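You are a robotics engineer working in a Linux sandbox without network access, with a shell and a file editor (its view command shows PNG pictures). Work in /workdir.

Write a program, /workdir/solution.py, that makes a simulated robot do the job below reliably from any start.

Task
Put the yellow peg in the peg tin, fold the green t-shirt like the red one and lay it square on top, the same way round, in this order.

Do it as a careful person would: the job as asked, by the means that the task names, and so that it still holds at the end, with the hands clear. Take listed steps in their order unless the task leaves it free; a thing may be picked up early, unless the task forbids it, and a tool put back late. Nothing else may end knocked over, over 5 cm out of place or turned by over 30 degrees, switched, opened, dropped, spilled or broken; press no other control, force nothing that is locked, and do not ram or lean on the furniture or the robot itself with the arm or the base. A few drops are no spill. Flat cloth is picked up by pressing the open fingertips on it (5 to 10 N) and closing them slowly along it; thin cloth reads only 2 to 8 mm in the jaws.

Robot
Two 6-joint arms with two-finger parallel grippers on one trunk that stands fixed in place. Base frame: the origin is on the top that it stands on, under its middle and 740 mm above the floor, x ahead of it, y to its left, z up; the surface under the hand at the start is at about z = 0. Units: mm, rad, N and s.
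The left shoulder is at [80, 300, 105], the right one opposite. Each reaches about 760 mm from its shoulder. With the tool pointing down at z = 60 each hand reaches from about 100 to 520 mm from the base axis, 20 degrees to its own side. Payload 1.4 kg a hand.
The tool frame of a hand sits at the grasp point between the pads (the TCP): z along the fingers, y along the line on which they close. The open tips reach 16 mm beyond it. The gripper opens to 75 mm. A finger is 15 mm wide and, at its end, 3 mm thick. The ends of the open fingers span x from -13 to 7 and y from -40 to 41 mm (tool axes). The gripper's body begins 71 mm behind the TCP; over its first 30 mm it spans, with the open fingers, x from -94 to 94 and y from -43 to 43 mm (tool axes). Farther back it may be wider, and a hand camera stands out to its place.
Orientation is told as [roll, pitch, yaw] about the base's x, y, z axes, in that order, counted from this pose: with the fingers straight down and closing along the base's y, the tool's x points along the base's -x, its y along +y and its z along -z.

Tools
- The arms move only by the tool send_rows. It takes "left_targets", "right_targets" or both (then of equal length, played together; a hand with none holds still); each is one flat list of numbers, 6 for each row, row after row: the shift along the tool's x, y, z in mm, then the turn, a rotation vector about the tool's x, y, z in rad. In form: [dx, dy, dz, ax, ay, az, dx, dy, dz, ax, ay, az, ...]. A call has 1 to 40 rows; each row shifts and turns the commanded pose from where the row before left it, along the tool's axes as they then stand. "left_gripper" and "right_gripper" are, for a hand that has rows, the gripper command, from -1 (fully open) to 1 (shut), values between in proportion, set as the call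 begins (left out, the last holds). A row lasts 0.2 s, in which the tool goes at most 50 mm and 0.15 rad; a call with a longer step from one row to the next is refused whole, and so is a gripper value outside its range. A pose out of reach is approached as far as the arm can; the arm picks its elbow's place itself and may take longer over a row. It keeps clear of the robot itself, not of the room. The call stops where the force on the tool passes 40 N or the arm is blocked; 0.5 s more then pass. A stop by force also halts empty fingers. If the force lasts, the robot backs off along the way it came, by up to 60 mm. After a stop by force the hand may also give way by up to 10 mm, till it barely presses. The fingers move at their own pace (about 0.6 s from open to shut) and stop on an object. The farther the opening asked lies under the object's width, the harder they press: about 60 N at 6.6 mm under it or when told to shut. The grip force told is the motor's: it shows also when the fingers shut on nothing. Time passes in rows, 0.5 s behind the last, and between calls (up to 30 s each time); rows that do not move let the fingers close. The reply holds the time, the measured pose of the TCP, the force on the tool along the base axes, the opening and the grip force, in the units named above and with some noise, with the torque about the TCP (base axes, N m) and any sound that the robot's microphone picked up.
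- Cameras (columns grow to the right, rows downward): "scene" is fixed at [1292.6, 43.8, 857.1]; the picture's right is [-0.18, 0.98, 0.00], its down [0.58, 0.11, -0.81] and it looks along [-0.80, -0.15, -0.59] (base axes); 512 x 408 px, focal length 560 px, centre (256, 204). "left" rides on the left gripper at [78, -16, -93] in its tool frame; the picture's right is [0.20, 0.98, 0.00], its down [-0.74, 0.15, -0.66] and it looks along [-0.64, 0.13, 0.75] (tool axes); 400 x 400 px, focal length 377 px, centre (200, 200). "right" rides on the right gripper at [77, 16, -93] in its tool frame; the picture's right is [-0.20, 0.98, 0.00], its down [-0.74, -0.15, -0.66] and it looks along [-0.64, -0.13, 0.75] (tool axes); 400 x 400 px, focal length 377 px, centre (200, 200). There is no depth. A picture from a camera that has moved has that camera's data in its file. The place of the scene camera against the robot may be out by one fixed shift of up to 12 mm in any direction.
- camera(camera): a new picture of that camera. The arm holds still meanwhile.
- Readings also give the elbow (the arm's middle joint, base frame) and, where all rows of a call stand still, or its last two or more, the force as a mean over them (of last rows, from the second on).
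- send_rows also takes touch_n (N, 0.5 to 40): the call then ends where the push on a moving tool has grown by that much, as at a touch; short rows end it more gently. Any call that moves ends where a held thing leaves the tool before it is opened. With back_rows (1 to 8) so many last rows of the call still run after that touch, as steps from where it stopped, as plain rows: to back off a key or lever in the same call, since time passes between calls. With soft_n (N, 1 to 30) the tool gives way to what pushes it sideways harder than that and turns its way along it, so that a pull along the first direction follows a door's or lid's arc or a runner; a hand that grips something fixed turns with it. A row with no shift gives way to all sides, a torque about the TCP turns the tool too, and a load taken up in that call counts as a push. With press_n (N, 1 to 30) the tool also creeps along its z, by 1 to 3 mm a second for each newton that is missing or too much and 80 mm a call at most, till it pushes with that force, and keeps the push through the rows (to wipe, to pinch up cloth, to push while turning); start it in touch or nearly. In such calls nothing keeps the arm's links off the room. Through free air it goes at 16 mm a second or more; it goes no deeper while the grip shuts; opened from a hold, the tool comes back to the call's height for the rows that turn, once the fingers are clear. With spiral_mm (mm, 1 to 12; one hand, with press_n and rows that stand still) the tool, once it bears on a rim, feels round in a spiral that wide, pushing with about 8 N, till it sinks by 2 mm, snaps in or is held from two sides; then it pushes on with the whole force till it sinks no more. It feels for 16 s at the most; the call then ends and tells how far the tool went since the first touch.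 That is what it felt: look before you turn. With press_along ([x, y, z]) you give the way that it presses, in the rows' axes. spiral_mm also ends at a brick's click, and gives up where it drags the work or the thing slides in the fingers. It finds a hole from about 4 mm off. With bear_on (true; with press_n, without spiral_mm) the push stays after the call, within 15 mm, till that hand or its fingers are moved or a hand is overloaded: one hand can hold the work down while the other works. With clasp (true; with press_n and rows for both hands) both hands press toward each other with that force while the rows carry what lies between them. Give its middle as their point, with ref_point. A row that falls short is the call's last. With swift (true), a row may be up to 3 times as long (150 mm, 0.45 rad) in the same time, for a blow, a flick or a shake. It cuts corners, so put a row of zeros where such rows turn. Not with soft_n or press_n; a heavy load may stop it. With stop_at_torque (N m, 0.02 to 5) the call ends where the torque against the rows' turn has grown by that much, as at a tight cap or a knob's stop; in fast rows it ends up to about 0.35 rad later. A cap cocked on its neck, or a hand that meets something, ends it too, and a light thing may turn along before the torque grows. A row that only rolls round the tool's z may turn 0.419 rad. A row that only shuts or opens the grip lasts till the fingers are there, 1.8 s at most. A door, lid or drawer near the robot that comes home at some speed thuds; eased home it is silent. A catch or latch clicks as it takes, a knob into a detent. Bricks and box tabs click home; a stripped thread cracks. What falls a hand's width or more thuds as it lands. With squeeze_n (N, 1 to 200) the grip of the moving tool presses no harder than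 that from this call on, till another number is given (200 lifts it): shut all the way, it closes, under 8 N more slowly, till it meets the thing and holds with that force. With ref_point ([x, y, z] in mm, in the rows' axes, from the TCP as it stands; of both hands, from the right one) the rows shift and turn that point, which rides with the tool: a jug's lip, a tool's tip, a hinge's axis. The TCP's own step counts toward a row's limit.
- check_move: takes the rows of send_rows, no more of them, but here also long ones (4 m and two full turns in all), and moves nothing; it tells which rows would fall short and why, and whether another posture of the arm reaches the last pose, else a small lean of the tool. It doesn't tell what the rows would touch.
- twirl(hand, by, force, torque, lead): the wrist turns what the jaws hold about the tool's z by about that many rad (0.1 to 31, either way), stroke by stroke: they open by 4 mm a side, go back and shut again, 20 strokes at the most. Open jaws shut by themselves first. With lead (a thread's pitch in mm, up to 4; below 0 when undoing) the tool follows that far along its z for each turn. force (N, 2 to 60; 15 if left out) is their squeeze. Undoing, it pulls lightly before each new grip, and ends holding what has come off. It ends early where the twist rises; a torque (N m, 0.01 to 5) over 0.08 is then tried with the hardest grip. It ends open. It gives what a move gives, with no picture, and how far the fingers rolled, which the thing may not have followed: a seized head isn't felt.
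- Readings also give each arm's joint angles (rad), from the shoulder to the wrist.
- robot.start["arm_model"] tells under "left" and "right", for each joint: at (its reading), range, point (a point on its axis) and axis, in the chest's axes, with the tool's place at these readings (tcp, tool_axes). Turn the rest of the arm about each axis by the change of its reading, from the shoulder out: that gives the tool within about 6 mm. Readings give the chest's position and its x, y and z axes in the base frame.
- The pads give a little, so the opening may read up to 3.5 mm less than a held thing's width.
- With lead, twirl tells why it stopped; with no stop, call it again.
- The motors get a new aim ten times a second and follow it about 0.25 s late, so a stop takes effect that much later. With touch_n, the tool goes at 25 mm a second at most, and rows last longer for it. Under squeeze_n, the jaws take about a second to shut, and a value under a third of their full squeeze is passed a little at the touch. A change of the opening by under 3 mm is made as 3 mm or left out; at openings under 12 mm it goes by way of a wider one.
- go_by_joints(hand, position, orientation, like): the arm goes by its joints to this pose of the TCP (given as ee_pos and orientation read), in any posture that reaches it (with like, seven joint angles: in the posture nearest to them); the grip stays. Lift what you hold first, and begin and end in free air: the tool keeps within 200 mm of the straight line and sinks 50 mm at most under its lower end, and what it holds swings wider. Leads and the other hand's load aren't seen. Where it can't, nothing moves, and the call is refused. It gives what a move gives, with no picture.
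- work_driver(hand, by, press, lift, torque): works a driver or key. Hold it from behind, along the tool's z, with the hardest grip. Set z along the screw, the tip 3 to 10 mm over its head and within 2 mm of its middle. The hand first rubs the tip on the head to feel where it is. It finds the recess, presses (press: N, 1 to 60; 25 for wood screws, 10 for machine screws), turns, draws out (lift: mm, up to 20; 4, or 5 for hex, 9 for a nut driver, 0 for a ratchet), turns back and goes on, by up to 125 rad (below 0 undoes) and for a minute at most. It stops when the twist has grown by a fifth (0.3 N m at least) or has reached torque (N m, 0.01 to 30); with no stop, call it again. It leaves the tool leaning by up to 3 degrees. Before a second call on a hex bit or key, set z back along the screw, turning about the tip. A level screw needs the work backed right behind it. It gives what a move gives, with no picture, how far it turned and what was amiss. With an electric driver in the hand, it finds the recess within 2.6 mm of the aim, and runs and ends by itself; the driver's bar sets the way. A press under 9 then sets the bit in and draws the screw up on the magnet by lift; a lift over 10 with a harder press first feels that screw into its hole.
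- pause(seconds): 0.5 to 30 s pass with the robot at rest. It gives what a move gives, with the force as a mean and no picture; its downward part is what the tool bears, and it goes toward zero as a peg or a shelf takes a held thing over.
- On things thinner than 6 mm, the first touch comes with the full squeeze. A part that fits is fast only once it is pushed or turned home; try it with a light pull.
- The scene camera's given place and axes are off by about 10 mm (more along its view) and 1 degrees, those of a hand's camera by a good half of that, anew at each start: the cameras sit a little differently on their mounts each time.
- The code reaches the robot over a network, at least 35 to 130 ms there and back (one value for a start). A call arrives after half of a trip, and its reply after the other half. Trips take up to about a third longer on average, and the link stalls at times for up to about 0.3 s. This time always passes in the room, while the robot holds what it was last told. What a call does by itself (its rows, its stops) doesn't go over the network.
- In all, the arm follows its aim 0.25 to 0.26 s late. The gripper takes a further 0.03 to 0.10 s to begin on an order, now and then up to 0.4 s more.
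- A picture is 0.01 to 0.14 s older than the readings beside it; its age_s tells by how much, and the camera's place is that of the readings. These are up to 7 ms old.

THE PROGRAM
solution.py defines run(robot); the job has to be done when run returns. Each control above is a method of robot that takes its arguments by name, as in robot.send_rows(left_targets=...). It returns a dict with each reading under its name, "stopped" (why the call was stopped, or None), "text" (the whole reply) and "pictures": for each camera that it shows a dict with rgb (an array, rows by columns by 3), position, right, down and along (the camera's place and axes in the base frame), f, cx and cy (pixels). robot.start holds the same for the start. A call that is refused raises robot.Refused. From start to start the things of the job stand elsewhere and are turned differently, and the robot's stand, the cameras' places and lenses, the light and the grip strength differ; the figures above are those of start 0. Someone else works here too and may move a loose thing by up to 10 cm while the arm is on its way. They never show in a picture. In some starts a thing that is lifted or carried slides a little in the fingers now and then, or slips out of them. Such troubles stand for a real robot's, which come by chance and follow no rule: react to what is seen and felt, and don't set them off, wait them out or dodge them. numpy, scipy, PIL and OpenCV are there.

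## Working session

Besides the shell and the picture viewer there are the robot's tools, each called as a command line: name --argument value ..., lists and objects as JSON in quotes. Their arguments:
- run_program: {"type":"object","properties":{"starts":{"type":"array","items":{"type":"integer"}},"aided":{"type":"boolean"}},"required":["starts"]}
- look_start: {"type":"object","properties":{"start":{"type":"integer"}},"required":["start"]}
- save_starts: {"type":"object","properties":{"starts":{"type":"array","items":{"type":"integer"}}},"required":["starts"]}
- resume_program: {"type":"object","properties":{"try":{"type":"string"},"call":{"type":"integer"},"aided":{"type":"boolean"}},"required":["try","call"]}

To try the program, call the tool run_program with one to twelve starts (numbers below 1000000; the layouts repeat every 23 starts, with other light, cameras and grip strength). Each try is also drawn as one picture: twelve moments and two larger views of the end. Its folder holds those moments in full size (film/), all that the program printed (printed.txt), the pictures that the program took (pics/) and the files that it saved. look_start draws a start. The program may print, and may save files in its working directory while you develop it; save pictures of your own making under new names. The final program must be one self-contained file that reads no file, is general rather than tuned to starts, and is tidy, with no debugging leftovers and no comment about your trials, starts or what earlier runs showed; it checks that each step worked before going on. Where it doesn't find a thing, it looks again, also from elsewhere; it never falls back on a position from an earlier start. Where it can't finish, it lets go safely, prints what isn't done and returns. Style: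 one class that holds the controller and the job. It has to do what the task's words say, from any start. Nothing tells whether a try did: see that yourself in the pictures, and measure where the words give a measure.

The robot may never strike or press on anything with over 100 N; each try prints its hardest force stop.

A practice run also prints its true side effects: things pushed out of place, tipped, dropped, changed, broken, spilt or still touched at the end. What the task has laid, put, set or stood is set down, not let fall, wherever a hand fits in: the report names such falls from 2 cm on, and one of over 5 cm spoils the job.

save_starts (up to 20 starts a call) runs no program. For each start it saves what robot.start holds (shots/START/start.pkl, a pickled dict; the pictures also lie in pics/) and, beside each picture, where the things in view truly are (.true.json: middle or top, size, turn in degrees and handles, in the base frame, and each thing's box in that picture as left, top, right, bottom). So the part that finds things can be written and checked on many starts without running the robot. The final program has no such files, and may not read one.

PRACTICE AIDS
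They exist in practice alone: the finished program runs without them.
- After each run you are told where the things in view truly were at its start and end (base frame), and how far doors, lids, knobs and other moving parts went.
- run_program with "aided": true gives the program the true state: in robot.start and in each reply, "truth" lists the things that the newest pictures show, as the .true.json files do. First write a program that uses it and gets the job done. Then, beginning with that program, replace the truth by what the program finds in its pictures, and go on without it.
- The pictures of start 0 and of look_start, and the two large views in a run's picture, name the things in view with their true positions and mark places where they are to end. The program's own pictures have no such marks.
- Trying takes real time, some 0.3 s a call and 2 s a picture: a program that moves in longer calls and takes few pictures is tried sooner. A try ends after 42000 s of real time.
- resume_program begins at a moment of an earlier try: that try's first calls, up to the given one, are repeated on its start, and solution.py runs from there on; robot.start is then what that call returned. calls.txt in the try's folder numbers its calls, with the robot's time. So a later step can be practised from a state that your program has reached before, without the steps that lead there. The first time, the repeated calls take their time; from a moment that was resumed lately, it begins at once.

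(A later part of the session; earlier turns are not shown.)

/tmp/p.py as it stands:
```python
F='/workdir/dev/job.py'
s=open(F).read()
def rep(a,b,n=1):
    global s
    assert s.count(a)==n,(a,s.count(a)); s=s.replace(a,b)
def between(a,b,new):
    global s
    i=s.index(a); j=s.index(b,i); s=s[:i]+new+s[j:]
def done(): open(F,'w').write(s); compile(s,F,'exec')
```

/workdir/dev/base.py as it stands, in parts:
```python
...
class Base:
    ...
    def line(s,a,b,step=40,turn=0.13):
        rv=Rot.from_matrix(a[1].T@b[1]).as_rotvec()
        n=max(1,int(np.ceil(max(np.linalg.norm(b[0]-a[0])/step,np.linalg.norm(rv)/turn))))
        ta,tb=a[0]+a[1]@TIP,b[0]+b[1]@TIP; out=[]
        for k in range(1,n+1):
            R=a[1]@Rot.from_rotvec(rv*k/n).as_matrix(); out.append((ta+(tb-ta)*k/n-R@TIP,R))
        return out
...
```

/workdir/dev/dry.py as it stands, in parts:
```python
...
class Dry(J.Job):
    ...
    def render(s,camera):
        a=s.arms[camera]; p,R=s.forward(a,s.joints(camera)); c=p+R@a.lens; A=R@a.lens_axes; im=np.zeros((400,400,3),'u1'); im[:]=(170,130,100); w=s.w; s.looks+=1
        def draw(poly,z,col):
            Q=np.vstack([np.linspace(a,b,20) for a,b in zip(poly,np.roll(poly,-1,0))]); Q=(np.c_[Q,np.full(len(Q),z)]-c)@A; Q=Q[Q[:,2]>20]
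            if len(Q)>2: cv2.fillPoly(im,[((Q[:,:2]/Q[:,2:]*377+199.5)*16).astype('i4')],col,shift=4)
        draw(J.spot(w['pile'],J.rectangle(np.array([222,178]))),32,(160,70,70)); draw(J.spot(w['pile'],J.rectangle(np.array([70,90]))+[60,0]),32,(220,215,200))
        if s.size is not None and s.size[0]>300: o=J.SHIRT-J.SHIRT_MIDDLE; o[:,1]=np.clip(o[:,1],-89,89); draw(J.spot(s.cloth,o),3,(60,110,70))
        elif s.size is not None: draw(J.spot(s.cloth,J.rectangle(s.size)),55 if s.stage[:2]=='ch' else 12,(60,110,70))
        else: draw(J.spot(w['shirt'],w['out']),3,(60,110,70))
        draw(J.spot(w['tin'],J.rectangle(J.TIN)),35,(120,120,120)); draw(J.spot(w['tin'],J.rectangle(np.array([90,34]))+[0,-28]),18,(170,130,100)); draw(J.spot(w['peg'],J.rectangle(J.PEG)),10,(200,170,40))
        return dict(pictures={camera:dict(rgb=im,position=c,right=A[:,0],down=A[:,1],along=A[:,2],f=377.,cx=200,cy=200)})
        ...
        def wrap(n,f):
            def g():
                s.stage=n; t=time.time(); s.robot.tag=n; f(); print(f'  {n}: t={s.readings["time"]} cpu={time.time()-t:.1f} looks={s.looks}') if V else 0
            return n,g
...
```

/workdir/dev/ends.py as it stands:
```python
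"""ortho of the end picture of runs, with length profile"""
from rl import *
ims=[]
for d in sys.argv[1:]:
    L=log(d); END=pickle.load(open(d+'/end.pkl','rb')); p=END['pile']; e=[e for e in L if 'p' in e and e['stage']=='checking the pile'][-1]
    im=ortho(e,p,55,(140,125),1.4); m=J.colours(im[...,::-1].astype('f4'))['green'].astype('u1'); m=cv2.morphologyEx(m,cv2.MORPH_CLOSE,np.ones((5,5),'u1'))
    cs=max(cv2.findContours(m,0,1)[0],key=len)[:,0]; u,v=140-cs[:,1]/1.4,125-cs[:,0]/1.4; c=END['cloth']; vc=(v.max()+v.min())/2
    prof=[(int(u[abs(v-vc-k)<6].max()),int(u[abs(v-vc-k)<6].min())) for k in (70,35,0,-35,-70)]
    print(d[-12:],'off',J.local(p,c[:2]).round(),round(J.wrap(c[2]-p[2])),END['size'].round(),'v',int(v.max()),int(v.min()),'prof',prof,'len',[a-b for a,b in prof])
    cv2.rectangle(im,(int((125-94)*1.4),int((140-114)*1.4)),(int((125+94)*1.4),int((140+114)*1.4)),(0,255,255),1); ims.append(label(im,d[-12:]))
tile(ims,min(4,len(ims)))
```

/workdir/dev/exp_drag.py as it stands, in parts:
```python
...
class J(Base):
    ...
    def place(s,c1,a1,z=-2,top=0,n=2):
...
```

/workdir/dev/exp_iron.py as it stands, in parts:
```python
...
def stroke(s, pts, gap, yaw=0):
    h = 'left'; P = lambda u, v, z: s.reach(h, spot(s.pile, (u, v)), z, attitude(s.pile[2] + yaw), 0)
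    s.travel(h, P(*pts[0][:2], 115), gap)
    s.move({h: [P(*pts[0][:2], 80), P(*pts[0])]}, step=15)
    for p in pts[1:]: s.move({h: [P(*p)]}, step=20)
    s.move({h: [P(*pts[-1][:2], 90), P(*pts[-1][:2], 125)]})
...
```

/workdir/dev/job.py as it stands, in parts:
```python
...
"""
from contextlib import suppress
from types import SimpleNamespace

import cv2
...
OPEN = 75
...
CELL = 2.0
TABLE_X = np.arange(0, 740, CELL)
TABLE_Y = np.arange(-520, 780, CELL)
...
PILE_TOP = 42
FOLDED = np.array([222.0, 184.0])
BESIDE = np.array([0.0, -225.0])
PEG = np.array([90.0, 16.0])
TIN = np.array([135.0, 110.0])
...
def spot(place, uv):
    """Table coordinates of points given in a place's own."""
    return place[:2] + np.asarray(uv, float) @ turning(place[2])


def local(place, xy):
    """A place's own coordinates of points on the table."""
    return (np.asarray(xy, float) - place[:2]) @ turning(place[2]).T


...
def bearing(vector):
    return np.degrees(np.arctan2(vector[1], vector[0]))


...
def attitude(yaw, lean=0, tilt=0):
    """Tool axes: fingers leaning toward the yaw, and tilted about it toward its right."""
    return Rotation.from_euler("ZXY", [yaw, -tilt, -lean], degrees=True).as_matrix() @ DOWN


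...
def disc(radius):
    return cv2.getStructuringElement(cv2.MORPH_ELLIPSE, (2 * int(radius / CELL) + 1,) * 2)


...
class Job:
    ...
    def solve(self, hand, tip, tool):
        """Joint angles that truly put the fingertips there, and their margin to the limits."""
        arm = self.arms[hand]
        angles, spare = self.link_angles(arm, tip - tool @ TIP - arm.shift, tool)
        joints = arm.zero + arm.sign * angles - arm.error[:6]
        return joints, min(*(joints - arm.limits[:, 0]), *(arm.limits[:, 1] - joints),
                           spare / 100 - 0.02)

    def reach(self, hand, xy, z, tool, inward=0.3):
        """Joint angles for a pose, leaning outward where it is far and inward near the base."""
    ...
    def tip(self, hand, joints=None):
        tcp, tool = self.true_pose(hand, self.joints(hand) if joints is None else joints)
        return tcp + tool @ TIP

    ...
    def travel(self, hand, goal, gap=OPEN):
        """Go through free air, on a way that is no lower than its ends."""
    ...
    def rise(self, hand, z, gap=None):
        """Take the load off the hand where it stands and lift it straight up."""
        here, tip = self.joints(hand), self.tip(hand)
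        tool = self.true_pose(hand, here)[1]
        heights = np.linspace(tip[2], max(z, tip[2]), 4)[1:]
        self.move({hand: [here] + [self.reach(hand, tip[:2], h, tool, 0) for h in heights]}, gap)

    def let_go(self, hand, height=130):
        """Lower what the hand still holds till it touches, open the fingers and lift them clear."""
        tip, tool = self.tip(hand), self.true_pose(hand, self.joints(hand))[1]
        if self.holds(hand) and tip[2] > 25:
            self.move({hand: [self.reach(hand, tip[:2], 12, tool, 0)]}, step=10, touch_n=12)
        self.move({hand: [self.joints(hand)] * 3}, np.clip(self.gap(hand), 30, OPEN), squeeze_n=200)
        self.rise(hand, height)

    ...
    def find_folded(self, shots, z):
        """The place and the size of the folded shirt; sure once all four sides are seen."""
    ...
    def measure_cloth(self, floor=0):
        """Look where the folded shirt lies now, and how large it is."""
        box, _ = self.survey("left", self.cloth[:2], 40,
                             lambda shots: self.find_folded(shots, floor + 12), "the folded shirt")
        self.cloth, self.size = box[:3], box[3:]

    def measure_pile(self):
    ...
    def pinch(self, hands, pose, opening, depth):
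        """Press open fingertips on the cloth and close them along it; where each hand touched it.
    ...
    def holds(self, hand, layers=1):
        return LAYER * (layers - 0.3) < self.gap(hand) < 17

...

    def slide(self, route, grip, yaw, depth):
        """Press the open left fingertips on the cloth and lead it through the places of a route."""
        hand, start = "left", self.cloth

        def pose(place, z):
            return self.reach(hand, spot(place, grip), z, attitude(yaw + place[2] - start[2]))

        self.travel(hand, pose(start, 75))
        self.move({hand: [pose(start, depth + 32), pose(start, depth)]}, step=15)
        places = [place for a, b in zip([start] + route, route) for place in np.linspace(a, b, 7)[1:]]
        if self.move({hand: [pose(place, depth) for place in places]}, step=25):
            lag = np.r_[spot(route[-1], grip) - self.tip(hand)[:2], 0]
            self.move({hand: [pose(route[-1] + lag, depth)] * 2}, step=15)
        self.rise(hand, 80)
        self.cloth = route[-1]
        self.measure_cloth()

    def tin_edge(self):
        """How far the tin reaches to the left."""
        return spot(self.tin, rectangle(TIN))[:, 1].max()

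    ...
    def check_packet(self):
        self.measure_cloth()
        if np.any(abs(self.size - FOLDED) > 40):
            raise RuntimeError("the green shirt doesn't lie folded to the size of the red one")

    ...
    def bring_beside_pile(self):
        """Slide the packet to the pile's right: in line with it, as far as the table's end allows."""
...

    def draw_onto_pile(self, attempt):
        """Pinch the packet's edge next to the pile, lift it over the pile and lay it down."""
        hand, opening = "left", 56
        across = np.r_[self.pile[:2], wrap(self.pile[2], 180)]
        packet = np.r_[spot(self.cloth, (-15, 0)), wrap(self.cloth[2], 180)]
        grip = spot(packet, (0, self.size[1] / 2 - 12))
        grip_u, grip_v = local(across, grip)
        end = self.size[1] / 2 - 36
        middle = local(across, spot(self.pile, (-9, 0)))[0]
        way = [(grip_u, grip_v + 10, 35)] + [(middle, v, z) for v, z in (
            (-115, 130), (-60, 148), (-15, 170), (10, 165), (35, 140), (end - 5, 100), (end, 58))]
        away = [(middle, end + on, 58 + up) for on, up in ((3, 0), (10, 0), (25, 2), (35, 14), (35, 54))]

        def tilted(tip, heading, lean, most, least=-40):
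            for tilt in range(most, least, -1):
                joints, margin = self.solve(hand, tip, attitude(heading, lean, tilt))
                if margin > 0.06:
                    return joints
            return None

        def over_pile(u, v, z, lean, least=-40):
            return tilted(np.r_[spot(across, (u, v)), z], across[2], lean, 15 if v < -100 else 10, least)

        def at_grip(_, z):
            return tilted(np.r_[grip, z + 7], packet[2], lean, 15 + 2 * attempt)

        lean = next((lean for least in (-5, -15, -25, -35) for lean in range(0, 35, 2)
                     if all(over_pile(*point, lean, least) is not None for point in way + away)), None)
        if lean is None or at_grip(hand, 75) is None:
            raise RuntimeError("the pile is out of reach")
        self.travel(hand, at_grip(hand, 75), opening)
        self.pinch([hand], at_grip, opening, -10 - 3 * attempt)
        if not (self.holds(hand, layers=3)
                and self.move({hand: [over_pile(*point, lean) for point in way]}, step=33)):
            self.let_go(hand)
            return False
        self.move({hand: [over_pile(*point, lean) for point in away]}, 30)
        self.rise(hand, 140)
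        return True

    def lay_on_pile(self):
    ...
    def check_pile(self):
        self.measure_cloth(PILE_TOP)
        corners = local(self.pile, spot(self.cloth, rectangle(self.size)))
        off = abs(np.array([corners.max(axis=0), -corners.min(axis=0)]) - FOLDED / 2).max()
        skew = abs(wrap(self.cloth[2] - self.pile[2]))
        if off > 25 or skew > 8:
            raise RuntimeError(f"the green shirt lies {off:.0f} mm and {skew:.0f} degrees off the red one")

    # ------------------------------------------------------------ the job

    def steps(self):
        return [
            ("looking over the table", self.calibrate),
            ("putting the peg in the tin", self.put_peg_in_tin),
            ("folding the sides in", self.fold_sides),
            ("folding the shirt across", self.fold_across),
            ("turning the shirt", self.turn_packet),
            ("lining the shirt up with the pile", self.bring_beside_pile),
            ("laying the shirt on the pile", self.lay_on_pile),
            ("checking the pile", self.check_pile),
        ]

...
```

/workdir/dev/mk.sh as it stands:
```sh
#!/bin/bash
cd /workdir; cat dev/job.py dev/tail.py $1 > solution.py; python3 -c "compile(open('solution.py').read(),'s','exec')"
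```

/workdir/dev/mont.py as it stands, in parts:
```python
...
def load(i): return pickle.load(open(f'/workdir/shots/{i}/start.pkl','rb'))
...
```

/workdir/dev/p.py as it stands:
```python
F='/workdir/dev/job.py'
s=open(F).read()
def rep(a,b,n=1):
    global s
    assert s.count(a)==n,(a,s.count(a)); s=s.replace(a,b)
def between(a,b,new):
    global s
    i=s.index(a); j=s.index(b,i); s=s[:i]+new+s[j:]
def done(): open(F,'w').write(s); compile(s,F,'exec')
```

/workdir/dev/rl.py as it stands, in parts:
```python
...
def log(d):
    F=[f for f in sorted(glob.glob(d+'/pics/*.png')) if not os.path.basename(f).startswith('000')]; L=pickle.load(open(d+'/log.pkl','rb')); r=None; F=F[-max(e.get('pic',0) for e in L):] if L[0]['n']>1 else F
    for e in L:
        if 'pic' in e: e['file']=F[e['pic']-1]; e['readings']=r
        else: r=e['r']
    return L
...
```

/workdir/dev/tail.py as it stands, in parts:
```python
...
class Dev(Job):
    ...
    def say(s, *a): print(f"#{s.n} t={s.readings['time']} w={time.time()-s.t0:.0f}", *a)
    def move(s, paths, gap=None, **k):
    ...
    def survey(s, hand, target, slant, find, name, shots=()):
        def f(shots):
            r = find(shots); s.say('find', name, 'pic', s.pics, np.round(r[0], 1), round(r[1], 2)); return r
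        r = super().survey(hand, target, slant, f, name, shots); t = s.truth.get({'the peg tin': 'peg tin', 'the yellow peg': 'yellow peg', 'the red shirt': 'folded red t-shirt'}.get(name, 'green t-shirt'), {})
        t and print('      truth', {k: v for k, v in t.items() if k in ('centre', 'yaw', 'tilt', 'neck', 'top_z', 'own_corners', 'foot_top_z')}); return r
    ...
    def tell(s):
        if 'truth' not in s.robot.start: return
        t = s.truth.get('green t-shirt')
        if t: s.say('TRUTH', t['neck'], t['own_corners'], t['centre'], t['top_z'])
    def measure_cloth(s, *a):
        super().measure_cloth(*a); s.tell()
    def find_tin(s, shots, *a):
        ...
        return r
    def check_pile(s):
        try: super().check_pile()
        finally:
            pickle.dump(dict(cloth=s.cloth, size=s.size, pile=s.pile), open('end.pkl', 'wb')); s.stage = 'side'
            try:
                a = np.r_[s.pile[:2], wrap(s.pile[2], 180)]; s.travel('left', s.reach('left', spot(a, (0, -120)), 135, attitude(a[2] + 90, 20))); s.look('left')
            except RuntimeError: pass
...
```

View /workdir/view/t.png

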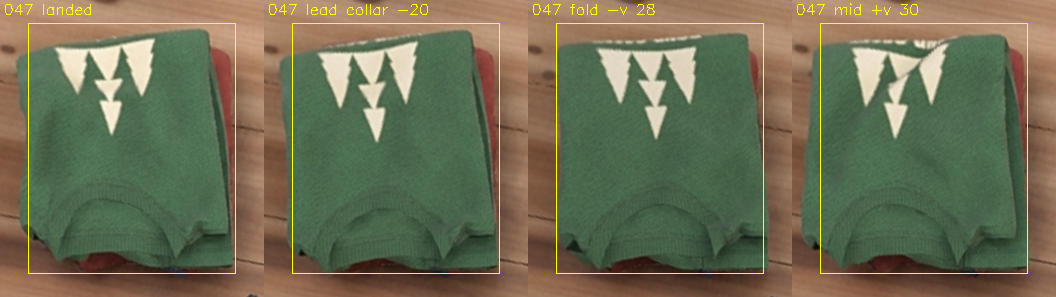

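```bash
cd /workdir/dev; cat > /tmp/e.py <<'EOF'
exec(open('/workdir/dev/p.py').read())
rep("FOLDED = np.array([222.0, 184.0])\n", "FOLDED = np.array([222.0, 184.0])\nPILE = np.array([229.0, 189.0])\n")
rep('''        """Look where the folded shirt lies now, and how large it is."""
        box, _ = self.survey("left", self.cloth[:2], 40,
                             lambda shots: self.find_folded(shots, floor + 12), "the folded shirt")
        self.cloth, self.size = box[:3], box[3:]
''','''        """Look where the folded shirt lies now, and how large it is; the pictures that show it."""
        box, shots = self.survey("left", self.cloth[:2], 40,
                                 lambda shots: self.find_folded(shots, floor + 12), "the folded shirt")
        self.cloth, self.size = box[:3], box[3:]
        return shots

    def measure_on_pile(self):
        """The points, in the pile's own coordinates, that the green shirt covers."""
        self.cloth = self.pile
        evidence = self.evidence(self.measure_cloth(PILE_TOP), "green", PILE_TOP + 13)
        cells = np.argwhere(cv2.morphologyEx(evidence, cv2.MORPH_OPEN, disc(4)) > 0)
        points = local(self.pile, cells * CELL + (TABLE_X[0], TABLE_Y[0]))
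        return points[np.all(abs(points) < PILE, axis=1)]
''')
between("    def slide(self, route", "    def tin_edge", '''    def stroke(self, route, grip, yaw, depth, gap=OPEN):
        """Press the left fingertips on the cloth and lead it through the places of a route."""
        hand, start = "left", route[0]

        def pose(place, z):
            return self.reach(hand, spot(place, grip), z, attitude(yaw + place[2] - start[2]))

        self.travel(hand, pose(start, depth + 78), gap)
        self.move({hand: [pose(start, depth + 32), pose(start, depth)]}, step=15)
        places = [place for a, b in zip(route, route[1:]) for place in np.linspace(a, b, 7)[1:]]
        if self.move({hand: [pose(place, depth) for place in places]}, step=25):
            lag = np.r_[spot(route[-1], grip) - self.tip(hand)[:2], 0]
            self.move({hand: [pose(route[-1] + lag, depth)] * 2}, step=15)
        self.rise(hand, depth + 82)

    def slide(self, route, grip, yaw, depth):
        """Slide the shirt over the table and look where it has come to lie."""
        self.stroke([self.cloth] + route, grip, yaw, depth)
        self.cloth = route[-1]
        self.measure_cloth()

''')
between("    def draw_onto_pile", "    # ------------------------------------------------------------ the job", '''    def draw_onto_pile(self, attempt):
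        """Pinch the packet's edge next to the pile, lift it over the pile and lay it down."""
        hand, opening = "left", 56
        across = np.r_[spot(self.pile, (-8, 0)), wrap(self.pile[2], 180)]
        packet = np.r_[spot(self.cloth, (-15, 0)), wrap(self.cloth[2], 180)]
        grip = spot(packet, (0, self.size[1] / 2 - 12))

        def tilted(xy, z, heading, lean, most, least=-40):
            for tilt in range(most, least, -1):
                joints, margin = self.solve(hand, np.r_[xy, z], attitude(heading, lean, tilt))
                if margin > 0.06:
                    return joints
            return None

        def plan(lean, least):
            """The ways over the pile and away from it; a wide packet or a leaning hand goes farther."""
            on = 0.8 * (self.size[1] - 180) + 0.45 * lean
            way = [(*local(across, grip) + (0, 10), 35), (0, -115, 130), (0, -60, 148)]
            way += [(0, v + on, z) for v, z in ((-18, 170), (7, 165), (32, 140), (46, 100), (51, 58))]
            away = way[-1] + np.array([(0, 3, 0), (0, 10, 0), (0, 25, 2), (0, 35, 14), (0, 35, 54)])
            return [[tilted(spot(across, (u, v)), z, across[2], lean, 15 if v < -100 else 10, least)
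                     for u, v, z in points] for points in (way, away)]

        def at_grip(_, z):
            return tilted(grip, z + 7, packet[2], lean, 15 + 2 * attempt)

        for least, lean in product((-5, -15, -25, -35), range(0, 39, 2)):
            way, away = plan(lean, least)
            if all(joints is not None for joints in way + away + [at_grip(hand, 75)]):
                break
        else:
            raise RuntimeError("the pile is out of reach")
        self.travel(hand, at_grip(hand, 75), opening)
        self.pinch([hand], at_grip, opening, -10 - 3 * attempt)
        if not (self.holds(hand, layers=3) and self.move({hand: way}, step=33)):
            self.let_go(hand)
            return False
        self.move({hand: away}, 30)
        self.rise(hand, 140)
        return True

    def lay_on_pile(self):
        for attempt in range(3):
            if self.draw_onto_pile(attempt):
                return
            self.check_packet()
            self.bring_beside_pile()
        raise RuntimeError("the fingers keep no hold of the folded shirt")

    def square_up(self):
        """Smooth the edge that was held toward the collar, and pull the folded end into line."""
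        def pull(grip, by):
            yaw = bearing(spot(self.pile, grip) - self.arms["left"].base)
            self.stroke([self.pile, np.r_[spot(self.pile, by), self.pile[2]]], grip, yaw, PILE_TOP + 4, 40)

        ahead = 1 if abs(wrap(self.pile[2])) < 90 else -1
        pull((-48, 50 * ahead), (-22, -5 * ahead))
        for tries_left in (2, 1, 0):
            points = self.measure_on_pile()
            u, v = points.T
            beside = v[u > u.max() - 70]
            aside = (beside.max() + beside.min()) / 2
            if not tries_left or -12 < aside * ahead < 6:
                break
            pull((45, -25 * np.sign(aside)), (0, -np.sign(aside) * min(15 + abs(aside), 40)))
        off = abs(np.array([points.max(axis=0), -points.min(axis=0)]) - PILE / 2).max()
        skew = abs(wrap(cv2.minAreaRect(points.astype(np.float32))[2], 90))
        if off > 25 or skew > 8:
            raise RuntimeError(f"the green shirt lies {off:.0f} mm and {skew:.0f} degrees off the red one")

''')
rep('("checking the pile", self.check_pile)', '("squaring the shirt on the pile", self.square_up)')
rep("from contextlib import suppress\n", "from contextlib import suppress\nfrom itertools import product\n")
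done()
t=open('/workdir/dev/tail.py').read()
t=t.replace("def check_pile(s):\n        try: super().check_pile()", '''def measure_on_pile(s):
        p = super().measure_on_pile(); s.log[-1]['tag'] = 'm'; u, v = p.T; b = v[u > u.max() - 70]; c = v[u < u.min() + 70]
        s.say('REP hull', p.min(0).round(), p.max(0).round(), 'ang', round(wrap(cv2.minAreaRect(p.astype('f4'))[2], 90)), 'fold', round((b.max() + b.min()) / 2), 'collar', round((c.max() + c.min()) / 2)); s.report(); return p
    def report(s):
        if 'truth' not in s.robot.start: return
        t = s.truth.get('green t-shirt'); r = s.truth.get('folded red t-shirt'); T = pickle.load(open('/workdir/dev/layouts.pkl', 'rb'))[s.start % 23]['folded red t-shirt']; P = np.r_[T['centre'][:2], T['yaw'] - 90]
        C = local(P, np.array(t['corners'])[:, :2]); C = C[np.argsort(np.arctan2(C[:, 1], C[:, 0]))]
        s.say('REP   true', C.round().astype(int).tolist(), 'ang', round(bearing(C[1] - C[0] + C[2] - C[3])), 'hem', local(P, np.array(t['own_corners'])[:2, 0:2])[:, 0].round(), 'neck', local(P, t['neck'][:2]).round(), 'top', t['top_z'], 'red', r and local(P, r['centre'][:2]).round())
    def square_up(s):
        try:
            s.measure_on_pile(); super().square_up()''').replace("        super().measure_cloth(*a); s.tell()","        r = super().measure_cloth(*a); s.tell(); return r")
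open('/workdir/dev/tail.py','w').write(t)
EOF
python3 /tmp/e.py; sed -i "s/'checking the pile'/'squaring the shirt on the pile'/" stages.py ends.py; sed -i "s/s.stage\[:2\]=='ch'/s.stage[:2]=='sq'/; s/draw(J.spot(s.cloth,J.rectangle(s.size)),55/draw(J.spot(s.cloth,J.rectangle(s.size)),55/" dry.py; ./mk.sh; (python3 dry.py 0 1 2 3 4 5 6 7 8 9 10 11 > /tmp/d1.txt 2>&1 &) ; python3 dry.py 12 13 14 15 16 17 18 19 20 21 22 > /tmp/d2.txt 2>&1; sleep 25; cat /tmp/d1.txt /tmp/d2.txt | grep -v "^  time\|^The peg is in" | tr '\n' ' ' | cut -c1-2500
```

```text
== 0 == 1 == 2 == 3 == 4 == 5 == 6 == 7 == 8 == 9 == 10 == 11 == 12 == 13 == 14 == 15 == 16 == 17 == 18 == 19 == 20 == 21 == 22 
```

run_program --starts '[577,579,583,584,585,588,589,590,591,593,594,597]' --aided true

```text
start 577: the program ran to its end; ended at 364 s after 154 calls; force stops 0; side effects: none; picture: runs/048_start577/film.png
truly, at the start (base frame, mm): yellow peg middle [523.0, -414.0, 8.0], turned -25.0 degrees; camp tin top [428.0, -303.0, 4.0], turned 96.0 degrees; green t-shirt middle [337.0, 27.0, 2.0], its own corners (two of the hem, then the upper outer ends) [[569.0, 192.0, 2.0], [568.0, -141.0, 2.0], [221.0, -225.0, 3.0], [223.0, 280.0, 3.0]], the middle of its top edge [134.0, 28.0, 2.0], 100% lying open; lamp battery middle [270.0, -670.0, 141.0], turned 94.0 degrees; folded red t-shirt middle [320.0, 418.0, 31.0], turned 96.0 degrees; folded blue t-shirt middle [318.0, 422.0, 10.0], turned 94.0 degrees; kitchen scale middle [120.0, -730.0, 129.0], turned 180.0 degrees; lamp battery middle [270.0, -750.0, 141.0], turned 97.0 degrees; battery charger middle [440.0, -730.0, 150.0], turned -90.0 degrees; dolly peg middle [423.0, -322.0, 12.0], turned 6.0 degrees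; dolly peg middle [437.0, -340.0, 12.0], turned -174.0 degrees; peg tin middle [428.0, -303.0, 18.0], turned 96.0 degrees; wax tin middle [270.0, -950.0, 130.0], turned 90.0 degrees
truly, at the end (base frame, mm): yellow peg middle [428.0, -283.0, 12.0], turned 6.0 degrees; camp tin top [428.0, -303.0, 4.0], turned 96.0 degrees; green t-shirt middle [326.0, 412.0, 53.0], its own corners (two of the hem, then the upper outer ends) [[213.0, 375.0, 53.0], [222.0, 454.0, 47.0], [314.0, 379.0, 53.0], [295.0, 457.0, 52.0]], the middle of its top edge [233.0, 408.0, 63.0], 26% lying open; folded red t-shirt middle [320.0, 418.0, 31.0], turned 96.0 degrees; folded blue t-shirt middle [318.0, 422.0, 10.0], turned 94.0 degrees; lamp battery middle [270.0, -670.0, 141.0], turned 94.0 degrees; dolly peg middle [423.0, -322.0, 12.0], turned 6.0 degrees; dolly peg middle [437.0, -340.0, 12.0], turned -174.0 degrees; peg tin middle [428.0, -303.0, 18.0], turned 96.0 degrees; lamp battery middle [270.0, -750.0, 141.0], turned 97.0 degrees; kitchen scale middle [120.0, -730.0, 129.0], turned 180.0 degrees; battery charger middle [440.0, -730.0, 150.0], turned -90.0 degrees

start 579: the program ran to its end; ended at 341 s after 139 calls; force stops 0; side effects: none; picture: runs/048_start579/film.png
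truly, at the start (base frame, mm): yellow peg middle [503.0, -175.0, 8.0], turned -135.0 degrees; camp tin top [326.0, -231.0, 4.0], turned 99.0 degrees; green t-shirt middle [357.0, 184.0, 2.0], its own corners (two of the hem, then the upper outer ends) [[599.0, 336.0, 2.0], [577.0, 3.0, 2.0], [226.0, -60.0, 3.0], [259.0, 444.0, 3.0]], the middle of its top edge [155.0, 197.0, 2.0], 100% lying open; dolly peg middle [337.0, -268.0, 12.0], turned -171.0 degrees; dolly peg middle [322.0, -251.0, 12.0], turned 9.0 degrees; peg tin middle [326.0, -231.0, 18.0], turned 99.0 degrees; battery charger middle [440.0, -580.0, 150.0], turned -90.0 degrees; folded red t-shirt middle [460.0, 587.0, 31.0], turned 124.0 degrees; folded blue t-shirt middle [458.0, 598.0, 10.0], turned 122.0 degrees; lamp battery middle [270.0, -600.0, 141.0], turned 97.0 degrees; kitchen scale middle [120.0, -580.0, 129.0], turned 180.0 degrees
truly, at the end (base frame, mm): yellow peg middle [330.0, -210.0, 12.0], turned -167.0 degrees; camp tin top [326.0, -231.0, 4.0], turned 99.0 degrees; green t-shirt middle [455.0, 586.0, 54.0], its own corners (two of the hem, then the upper outer ends) [[366.0, 508.0, 54.0], [339.0, 577.0, 49.0], [466.0, 537.0, 54.0], [410.0, 620.0, 52.0]], the middle of its top edge [373.0, 535.0, 52.0], 25% lying open; lamp battery middle [270.0, -520.0, 141.0], turned 94.0 degrees; lamp battery middle [270.0, -600.0, 141.0], turned 97.0 degrees; kitchen scale middle [120.0, -580.0, 129.0], turned 180.0 degrees; battery charger middle [440.0, -580.0, 150.0], turned -90.0 degrees; dolly peg middle [337.0, -268.0, 12.0], turned -171.0 degrees; dolly peg middle [322.0, -251.0, 12.0], turned 9.0 degrees; peg tin middle [326.0, -231.0, 18.0], turned 99.0 degrees; folded red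 t-shirt middle [460.0, 587.0, 31.0], turned 124.0 degrees; folded blue t-shirt middle [458.0, 598.0, 10.0], turned 122.0 degrees

start 583: the program ran to its end; ended at 353 s after 143 calls; force stops 0; side effects: none; picture: runs/048_start583/film.png
truly, at the start (base frame, mm): yellow peg middle [462.0, -295.0, 8.0], turned -125.0 degrees; camp tin top [391.0, -140.0, 4.0], turned 93.0 degrees; green t-shirt middle [386.0, 155.0, 2.0], its own corners (two of the hem, then the upper outer ends) [[612.0, 329.0, 2.0], [623.0, -4.0, 2.0], [279.0, -101.0, 3.0], [263.0, 403.0, 3.0]], the middle of its top edge [183.0, 148.0, 2.0], 100% lying open; dolly peg middle [398.0, -177.0, 12.0], turned -177.0 degrees; dolly peg middle [385.0, -159.0, 12.0], turned 3.0 degrees; peg tin middle [391.0, -140.0, 18.0], turned 93.0 degrees; lamp battery middle [270.0, -520.0, 141.0], turned 94.0 degrees; folded red t-shirt middle [495.0, 546.0, 31.0], turned 92.0 degrees; battery charger middle [440.0, -580.0, 150.0], turned -90.0 degrees; folded blue t-shirt middle [495.0, 554.0, 10.0], turned 89.0 degrees; kitchen scale tare button middle [65.0, -494.0, 139.0], slid to -0.0 (shut 0.0, open 2.0); kitchen scale middle [120.0, -580.0, 129.0], turned 180.0 degrees
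truly, at the end (base frame, mm): yellow peg middle [395.0, -117.0, 12.0], turned -177.0 degrees; camp tin top [391.0, -140.0, 4.0], turned 93.0 degrees; green t-shirt middle [496.0, 551.0, 54.0], its own corners (two of the hem, then the upper outer ends) [[373.0, 536.0, 51.0], [397.0, 621.0, 48.0], [470.0, 482.0, 57.0], [476.0, 600.0, 59.0]], the middle of its top edge [404.0, 545.0, 53.0], 26% lying open; lamp battery middle [270.0, -520.0, 141.0], turned 94.0 degrees; lamp battery middle [270.0, -600.0, 141.0], turned 97.0 degrees; kitchen scale tare button middle [65.0, -494.0, 139.0], slid to -0.0 (shut 0.0, open 2.0); kitchen scale middle [120.0, -580.0, 129.0], turned 180.0 degrees; battery charger middle [440.0, -580.0, 150.0], turned -90.0 degrees; folded red t-shirt middle [495.0, 546.0, 31.0], turned 92.0 degrees; dolly peg middle [398.0, -177.0, 12.0], turned -177.0 degrees; dolly peg middle [385.0, -159.0, 12.0], turned 3.0 degrees; folded blue t-shirt middle [495.0, 554.0, 10.0], turned 89.0 degrees; peg tin middle [391.0, -140.0, 18.0], turned 93.0 degrees; wax tin middle [270.0, -800.0, 130.0], turned 90.0 degrees
truly, parts that move: kitchen scale tare button slides from 0 (shut) to 2 (open) mm: -0 at the start, -0 to -0 on the way, -0 at the end

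start 584: the program ran to its end; ended at 392 s after 165 calls; force stops 0; side effects: none; picture: runs/048_start584/film.png
truly, at the start (base frame, mm): yellow peg middle [523.0, -134.0, 8.0], turned 166.0 degrees; camp tin top [307.0, -227.0, 4.0], turned 50.0 degrees; green t-shirt middle [329.0, 140.0, 2.0], its own corners (two of the hem, then the upper outer ends) [[568.0, 295.0, 2.0], [552.0, -37.0, 2.0], [202.0, -106.0, 3.0], [227.0, 398.0, 3.0]], the middle of its top edge [126.0, 150.0, 2.0], 100% lying open; dolly peg middle [287.0, -260.0, 12.0], turned 140.0 degrees; peg tin middle [307.0, -227.0, 18.0], turned 50.0 degrees; dolly peg middle [290.0, -237.0, 12.0], turned -40.0 degrees; battery charger middle [390.0, -580.0, 150.0], turned -90.0 degrees; lamp battery middle [220.0, -600.0, 141.0], turned 97.0 degrees; kitchen scale middle [70.0, -580.0, 129.0], turned 180.0 degrees
truly, at the end (base frame, mm): yellow peg middle [333.0, -215.0, 12.0], turned 141.0 degrees; camp tin top [307.0, -227.0, 4.0], turned 50.0 degrees; green t-shirt middle [228.0, 559.0, 55.0], its own corners (two of the hem, then the upper outer ends) [[138.0, 494.0, 51.0], [119.0, 583.0, 43.0], [218.0, 519.0, 56.0], [178.0, 614.0, 57.0]], the middle of its top edge [132.0, 526.0, 55.0], 24% lying open; lamp battery middle [220.0, -520.0, 141.0], turned 94.0 degrees; lamp battery middle [220.0, -600.0, 141.0], turned 97.0 degrees; battery charger middle [390.0, -580.0, 150.0], turned -90.0 degrees; kitchen scale middle [70.0, -580.0, 129.0], turned 180.0 degrees; folded red t-shirt middle [226.0, 561.0, 31.0], turned 107.0 degrees; dolly peg middle [287.0, -260.0, 12.0], turned 140.0 degrees; dolly peg middle [290.0, -237.0, 12.0], turned -40.0 degrees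; folded blue t-shirt middle [224.0, 564.0, 10.0], turned 104.0 degrees; peg tin middle [307.0, -227.0, 18.0], turned 50.0 degrees

start 585: the program ran to its end; ended at 327 s after 132 calls; force stops 0; side effects: none; picture: runs/048_start585/film.png
truly, at the start (base frame, mm): yellow peg middle [453.0, -163.0, 8.0], turned 39.0 degrees; camp tin top [302.0, -185.0, 4.0], turned 91.0 degrees; green t-shirt middle [355.0, 143.0, 2.0], its own corners (two of the hem, then the upper outer ends) [[579.0, 319.0, 2.0], [593.0, -14.0, 2.0], [251.0, -114.0, 3.0], [230.0, 390.0, 3.0]], the middle of its top edge [152.0, 134.0, 2.0], 100% lying open; dolly peg middle [308.0, -222.0, 12.0], turned -179.0 degrees; dolly peg middle [295.0, -204.0, 12.0], turned 1.0 degrees; peg tin middle [302.0, -185.0, 18.0], turned 91.0 degrees; folded red t-shirt middle [480.0, 574.0, 31.0], turned 104.0 degrees; folded blue t-shirt middle [478.0, 576.0, 10.0], turned 101.0 degrees
truly, at the end (base frame, mm): yellow peg middle [306.0, -164.0, 12.0], turned 0.0 degrees; camp tin top [302.0, -185.0, 4.0], turned 91.0 degrees; green t-shirt middle [469.0, 578.0, 53.0], its own corners (two of the hem, then the upper outer ends) [[361.0, 529.0, 45.0], [353.0, 604.0, 44.0], [465.0, 527.0, 59.0], [430.0, 617.0, 51.0]], the middle of its top edge [375.0, 552.0, 48.0], 27% lying open; lamp battery middle [270.0, -520.0, 141.0], turned 94.0 degrees; battery charger middle [440.0, -580.0, 150.0], turned -90.0 degrees; dolly peg middle [308.0, -222.0, 12.0], turned -179.0 degrees; dolly peg middle [295.0, -204.0, 12.0], turned 1.0 degrees; peg tin middle [302.0, -185.0, 18.0], turned 91.0 degrees; folded red t-shirt middle [481.0, 574.0, 31.0], turned 103.0 degrees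; folded blue t-shirt middle [479.0, 577.0, 10.0], turned 101.0 degrees

start 588: the program ran to its end; ended at 363 s after 147 calls; force stops 0; side effects: none; picture: runs/048_start588/film.png
truly, at the start (base frame, mm): yellow peg middle [542.0, -146.0, 8.0], turned 111.0 degrees; camp tin top [308.0, -237.0, 4.0], turned 71.0 degrees; green t-shirt middle [331.0, 171.0, 2.0], its own corners (two of the hem, then the upper outer ends) [[559.0, 342.0, 2.0], [566.0, 9.0, 2.0], [221.0, -84.0, 3.0], [211.0, 421.0, 3.0]], the middle of its top edge [128.0, 167.0, 2.0], 100% lying open; dolly peg middle [301.0, -274.0, 12.0], turned 161.0 degrees; peg tin middle [308.0, -237.0, 18.0], turned 71.0 degrees; dolly peg middle [296.0, -253.0, 12.0], turned -19.0 degrees; folded red t-shirt middle [388.0, 554.0, 31.0], turned 79.0 degrees; battery charger middle [390.0, -580.0, 150.0], turned -90.0 degrees; lamp battery middle [220.0, -520.0, 141.0], turned 94.0 degrees; folded blue t-shirt middle [391.0, 565.0, 10.0], turned 76.0 degrees; lamp battery middle [220.0, -600.0, 141.0], turned 97.0 degrees; kitchen scale middle [70.0, -580.0, 129.0], turned 180.0 degrees
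truly, at the end (base frame, mm): yellow peg middle [324.0, -214.0, 12.0], turned 160.0 degrees; camp tin top [308.0, -237.0, 4.0], turned 71.0 degrees; green t-shirt middle [393.0, 554.0, 54.0], its own corners (two of the hem, then the upper outer ends) [[267.0, 536.0, 49.0], [300.0, 630.0, 49.0], [372.0, 502.0, 55.0], [375.0, 606.0, 55.0]], the middle of its top edge [301.0, 569.0, 55.0], 27% lying open; lamp battery middle [220.0, -520.0, 141.0], turned 94.0 degrees; lamp battery middle [220.0, -600.0, 141.0], turned 97.0 degrees; battery charger middle [390.0, -580.0, 150.0], turned -90.0 degrees; kitchen scale middle [70.0, -580.0, 129.0], turned 180.0 degrees; dolly peg middle [301.0, -274.0, 12.0], turned 161.0 degrees; dolly peg middle [296.0, -253.0, 12.0], turned -19.0 degrees; folded red t-shirt middle [388.0, 553.0, 31.0], turned 79.0 degrees; peg tin middle [308.0, -237.0, 18.0], turned 71.0 degrees; folded blue t-shirt middle [391.0, 565.0, 10.0], turned 76.0 degrees

start 589: the program ran to its end; ended at 349 s after 143 calls; force stops 0; side effects: none; picture: runs/048_start589/film.png
truly, at the start (base frame, mm): yellow peg middle [489.0, -406.0, 8.0], turned -56.0 degrees; camp tin top [478.0, -224.0, 4.0], turned 78.0 degrees; green t-shirt middle [434.0, 46.0, 2.0], its own corners (two of the hem, then the upper outer ends) [[677.0, 196.0, 2.0], [653.0, -137.0, 2.0], [301.0, -197.0, 3.0], [338.0, 307.0, 3.0]], the middle of its top edge [232.0, 61.0, 2.0], 100% lying open; dolly peg middle [467.0, -242.0, 12.0], turned -12.0 degrees; dolly peg middle [475.0, -263.0, 12.0], turned 168.0 degrees; peg tin middle [478.0, -224.0, 18.0], turned 78.0 degrees; folded red t-shirt middle [431.0, 445.0, 31.0], turned 115.0 degrees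; folded blue t-shirt middle [429.0, 455.0, 10.0], turned 113.0 degrees; lamp battery middle [320.0, -620.0, 141.0], turned 94.0 degrees; battery charger middle [490.0, -680.0, 150.0], turned -90.0 degrees; kitchen scale middle [170.0, -680.0, 129.0], turned 180.0 degrees
truly, at the end (base frame, mm): yellow peg middle [482.0, -205.0, 12.0], turned -13.0 degrees; camp tin top [478.0, -224.0, 4.0], turned 78.0 degrees; green t-shirt middle [432.0, 440.0, 55.0], its own corners (two of the hem, then the upper outer ends) [[345.0, 377.0, 48.0], [322.0, 449.0, 51.0], [429.0, 378.0, 62.0], [384.0, 464.0, 50.0]], the middle of its top edge [346.0, 389.0, 52.0], 26% lying open; lamp battery middle [320.0, -620.0, 141.0], turned 94.0 degrees; folded red t-shirt middle [431.0, 445.0, 31.0], turned 115.0 degrees; kitchen scale middle [170.0, -680.0, 129.0], turned 180.0 degrees; lamp battery middle [320.0, -700.0, 141.0], turned 97.0 degrees; folded blue t-shirt middle [429.0, 455.0, 10.0], turned 113.0 degrees; dolly peg middle [467.0, -242.0, 12.0], turned -12.0 degrees; dolly peg middle [475.0, -263.0, 12.0], turned 168.0 degrees; battery charger middle [490.0, -680.0, 150.0], turned -90.0 degrees; peg tin middle [478.0, -224.0, 18.0], turned 78.0 degrees
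truly, parts that move: battery charger power button slides from 0 (shut) to 3 (open) mm: -0 at the start, -0 to -0 on the way, -0 at the end

start 590: the program ran to its end; ended at 364 s after 142 calls; force stops 0; side effects: none; picture: runs/048_start590/film.png
truly, at the start (base frame, mm): yellow peg middle [482.0, -188.0, 8.0], turned 67.0 degrees; camp tin top [347.0, -225.0, 4.0], turned 119.0 degrees; green t-shirt middle [326.0, 146.0, 2.0], its own corners (two of the hem, then the upper outer ends) [[567.0, 299.0, 2.0], [547.0, -34.0, 2.0], [197.0, -99.0, 3.0], [226.0, 405.0, 3.0]], the middle of its top edge [123.0, 158.0, 2.0], 100% lying open; dolly peg middle [370.0, -256.0, 12.0], turned -151.0 degrees; dolly peg middle [350.0, -245.0, 12.0], turned 29.0 degrees; peg tin middle [347.0, -225.0, 18.0], turned 119.0 degrees; kitchen scale middle [70.0, -580.0, 129.0], turned 180.0 degrees
truly, at the end (base frame, mm): yellow peg middle [338.0, -205.0, 12.0], turned 30.0 degrees; camp tin top [347.0, -225.0, 4.0], turned 119.0 degrees; green t-shirt middle [240.0, 578.0, 54.0], its own corners (two of the hem, then the upper outer ends) [[134.0, 508.0, 51.0], [129.0, 592.0, 50.0], [226.0, 592.0, 52.0], [207.0, 610.0, 50.0]], the middle of its top edge [150.0, 568.0, 58.0], 27% lying open; dolly peg middle [370.0, -256.0, 12.0], turned -151.0 degrees; battery charger middle [390.0, -580.0, 150.0], turned -90.0 degrees; dolly peg middle [350.0, -245.0, 12.0], turned 29.0 degrees; peg tin middle [347.0, -225.0, 18.0], turned 119.0 degrees; lamp battery middle [220.0, -520.0, 141.0], turned 94.0 degrees; folded red t-shirt middle [231.0, 582.0, 31.0], turned 101.0 degrees; folded blue t-shirt middle [229.0, 584.0, 10.0], turned 98.0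 degrees; kitchen scale middle [70.0, -580.0, 129.0], turned 180.0 degrees

start 591: the program ran to its end; ended at 345 s after 143 calls; force stops 0; side effects: none; picture: runs/048_start591/film.png
truly, at the start (base frame, mm): yellow peg middle [473.0, -204.0, 8.0], turned -53.0 degrees; camp tin top [317.0, -258.0, 4.0], turned 102.0 degrees; green t-shirt middle [346.0, 147.0, 2.0], its own corners (two of the hem, then the upper outer ends) [[578.0, 313.0, 2.0], [577.0, -20.0, 2.0], [230.0, -105.0, 3.0], [232.0, 400.0, 3.0]], the middle of its top edge [143.0, 148.0, 2.0], 100% lying open; dolly peg middle [330.0, -294.0, 12.0], turned -168.0 degrees; dolly peg middle [315.0, -278.0, 12.0], turned 12.0 degrees; peg tin middle [317.0, -258.0, 18.0], turned 102.0 degrees; folded red t-shirt middle [453.0, 532.0, 31.0], turned 118.0 degrees; folded blue t-shirt middle [450.0, 543.0, 10.0], turned 115.0 degrees; kitchen scale tare button middle [65.0, -544.0, 139.0], slid to -0.0 (shut 0.0, open 2.0); kitchen scale middle [120.0, -630.0, 129.0], turned 180.0 degrees
truly, at the end (base frame, mm): yellow peg middle [321.0, -235.0, 12.0], turned 11.0 degrees; camp tin top [317.0, -258.0, 4.0], turned 102.0 degrees; green t-shirt middle [447.0, 539.0, 54.0], its own corners (two of the hem, then the upper outer ends) [[353.0, 456.0, 47.0], [331.0, 540.0, 46.0], [456.0, 501.0, 55.0], [410.0, 575.0, 55.0]], the middle of its top edge [362.0, 496.0, 48.0], 27% lying open; lamp battery middle [270.0, -570.0, 141.0], turned 94.0 degrees; kitchen scale tare button middle [65.0, -544.0, 139.0], slid to -0.0 (shut 0.0, open 2.0); kitchen scale middle [120.0, -630.0, 129.0], turned 180.0 degrees; dolly peg middle [330.0, -294.0, 12.0], turned -168.0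 degrees; dolly peg middle [315.0, -278.0, 12.0], turned 12.0 degrees; peg tin middle [317.0, -258.0, 18.0], turned 102.0 degrees; folded red t-shirt middle [453.0, 532.0, 31.0], turned 118.0 degrees; folded blue t-shirt middle [450.0, 543.0, 10.0], turned 115.0 degrees
truly, parts that move: kitchen scale tare button slides from 0 (shut) to 2 (open) mm: -0 at the start, -0 to -0 on the way, -0 at the end

start 593: the program ran to its end; ended at 326 s after 134 calls; force stops 0; side effects: none; picture: runs/048_start593/film.png
truly, at the start (base frame, mm): yellow peg middle [427.0, -303.0, 8.0], turned -94.0 degrees; camp tin top [312.0, -202.0, 4.0], turned 112.0 degrees; green t-shirt middle [355.0, 145.0, 2.0], its own corners (two of the hem, then the upper outer ends) [[573.0, 328.0, 2.0], [598.0, -4.0, 2.0], [262.0, -114.0, 2.0], [221.0, 388.0, 3.0]], the middle of its top edge [153.0, 129.0, 2.0], 100% lying open; dolly peg middle [331.0, -235.0, 12.0], turned -158.0 degrees; dolly peg middle [313.0, -222.0, 12.0], turned 22.0 degrees; peg tin middle [312.0, -202.0, 18.0], turned 112.0 degrees; folded red t-shirt middle [449.0, 556.0, 31.0], turned 60.0 degrees; battery charger middle [440.0, -580.0, 150.0], turned -90.0 degrees; folded blue t-shirt middle [456.0, 558.0, 10.0], turned 57.0 degrees; lamp battery middle [270.0, -600.0, 141.0], turned 97.0 degrees; battery charger power button middle [482.0, -628.0, 183.0], slid to -0.0 (shut 0.0, open 3.0); kitchen scale middle [120.0, -580.0, 129.0], turned 180.0 degrees
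truly, at the end (base frame, mm): yellow peg middle [305.0, -183.0, 12.0], turned -157.0 degrees; camp tin top [312.0, -202.0, 4.0], turned 112.0 degrees; green t-shirt middle [451.0, 560.0, 54.0], its own corners (two of the hem, then the upper outer ends) [[336.0, 594.0, 48.0], [387.0, 650.0, 49.0], [437.0, 571.0, 51.0], [426.0, 606.0, 47.0]], the middle of its top edge [372.0, 614.0, 48.0], 28% lying open; lamp battery middle [270.0, -520.0, 141.0], turned 94.0 degrees; lamp battery middle [270.0, -600.0, 141.0], turned 97.0 degrees; kitchen scale middle [120.0, -580.0, 129.0], turned 180.0 degrees; battery charger middle [440.0, -580.0, 150.0], turned -90.0 degrees; battery charger power button middle [482.0, -628.0, 183.0], slid to -0.0 (shut 0.0, open 3.0); dolly peg middle [331.0, -235.0, 12.0], turned -158.0 degrees; dolly peg middle [313.0, -222.0, 12.0], turned 22.0 degrees; peg tin middle [312.0, -202.0, 18.0], turned 112.0 degrees; folded red t-shirt middle [449.0, 556.0, 31.0], turned 60.0 degrees; folded blue t-shirt middle [456.0, 558.0, 10.0], turned 57.0 degrees; wind-up lantern crank middle [432.0, -800.0, 339.0], turned to 0.0 degrees (shut 0.0, open 360.0)
truly, parts that move: battery charger power button slides from 0 (shut) to 3 (open) mm: -0 at the start, -0 to -0 on the way, -0 at the end; wind-up lantern crank turns from 0 (shut) to 360 (open) degrees: 0 at the start, 0 to 0 on the way, 0 at the end; wind-up lantern switch turns from -25 (shut) to 25 (open) degrees: -25 at the start, -25 to -25 on the way, -25 at the end

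start 594: the program ran to its end; ended at 362 s after 142 calls; force stops 0; side effects: none; picture: runs/048_start594/film.png
truly, at the start (base frame, mm): yellow peg middle [509.0, -238.0, 8.0], turned 66.0 degrees; camp tin top [352.0, -314.0, 4.0], turned 55.0 degrees; green t-shirt middle [321.0, 61.0, 2.0], its own corners (two of the hem, then the upper outer ends) [[538.0, 246.0, 2.0], [565.0, -85.0, 2.0], [227.0, -199.0, 3.0], [186.0, 304.0, 3.0]], the middle of its top edge [119.0, 45.0, 2.0], 100% lying open; peg tin middle [352.0, -314.0, 18.0], turned 55.0 degrees; dolly peg middle [336.0, -326.0, 12.0], turned -35.0 degrees; dolly peg middle [335.0, -348.0, 12.0], turned 145.0 degrees; folded red t-shirt middle [486.0, 396.0, 31.0], turned 94.0 degrees; folded blue t-shirt middle [484.0, 403.0, 10.0], turned 91.0 degrees; lamp battery middle [270.0, -620.0, 141.0], turned 94.0 degrees
truly, at the end (base frame, mm): yellow peg middle [376.0, -300.0, 12.0], turned -35.0 degrees; camp tin top [352.0, -314.0, 4.0], turned 55.0 degrees; green t-shirt middle [487.0, 394.0, 55.0], its own corners (two of the hem, then the upper outer ends) [[365.0, 358.0, 57.0], [392.0, 459.0, 48.0], [454.0, 358.0, 50.0], [544.0, 370.0, 47.0]], the middle of its top edge [389.0, 393.0, 48.0], 27% lying open; lamp battery middle [270.0, -620.0, 141.0], turned 94.0 degrees; dolly peg middle [335.0, -348.0, 12.0], turned 145.0 degrees; dolly peg middle [336.0, -326.0, 12.0], turned -35.0 degrees; peg tin middle [352.0, -314.0, 18.0], turned 55.0 degrees; folded red t-shirt middle [486.0, 397.0, 31.0], turned 94.0 degrees; kitchen scale middle [120.0, -680.0, 129.0], turned 180.0 degrees; folded blue t-shirt middle [484.0, 403.0, 10.0], turned 91.0 degrees

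start 597: the program ran to its end; ended at 343 s after 138 calls; force stops 0; side effects: none; picture: runs/048_start597/film.png
truly, at the start (base frame, mm): yellow peg middle [464.0, -291.0, 8.0], turned -58.0 degrees; camp tin top [262.0, -186.0, 4.0], turned 66.0 degrees; green t-shirt middle [338.0, 168.0, 2.0], its own corners (two of the hem, then the upper outer ends) [[582.0, 315.0, 2.0], [555.0, -17.0, 2.0], [203.0, -75.0, 3.0], [244.0, 428.0, 3.0]], the middle of its top edge [136.0, 184.0, 2.0], 100% lying open; dolly peg middle [251.0, -223.0, 12.0], turned 156.0 degrees; peg tin middle [262.0, -186.0, 18.0], turned 66.0 degrees; dolly peg middle [248.0, -201.0, 12.0], turned -24.0 degrees; folded red t-shirt middle [467.0, 524.0, 31.0], turned 98.0 degrees; lamp battery middle [270.0, -520.0, 141.0], turned 94.0 degrees; folded blue t-shirt middle [465.0, 528.0, 10.0], turned 95.0 degrees; battery charger middle [440.0, -580.0, 150.0], turned -90.0 degrees; lamp battery middle [270.0, -600.0, 141.0], turned 97.0 degrees; kitchen scale middle [120.0, -580.0, 129.0], turned 180.0 degrees
truly, at the end (base frame, mm): yellow peg middle [281.0, -165.0, 12.0], turned -23.0 degrees; camp tin top [262.0, -186.0, 4.0], turned 66.0 degrees; green t-shirt middle [466.0, 522.0, 54.0], its own corners (two of the hem, then the upper outer ends) [[360.0, 465.0, 48.0], [356.0, 564.0, 49.0], [453.0, 466.0, 59.0], [425.0, 550.0, 51.0]], the middle of its top edge [369.0, 509.0, 48.0], 26% lying open; lamp battery middle [270.0, -520.0, 141.0], turned 94.0 degrees; lamp battery middle [270.0, -600.0, 141.0], turned 97.0 degrees; kitchen scale middle [120.0, -580.0, 129.0], turned 180.0 degrees; battery charger middle [440.0, -580.0, 150.0], turned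 -90.0 degrees; dolly peg middle [251.0, -223.0, 12.0], turned 156.0 degrees; dolly peg middle [248.0, -201.0, 12.0], turned -24.0 degrees; folded red t-shirt middle [467.0, 524.0, 31.0], turned 98.0 degrees; peg tin middle [262.0, -186.0, 18.0], turned 66.0 degrees; folded blue t-shirt middle [465.0, 528.0, 10.0], turned 95.0 degrees
```

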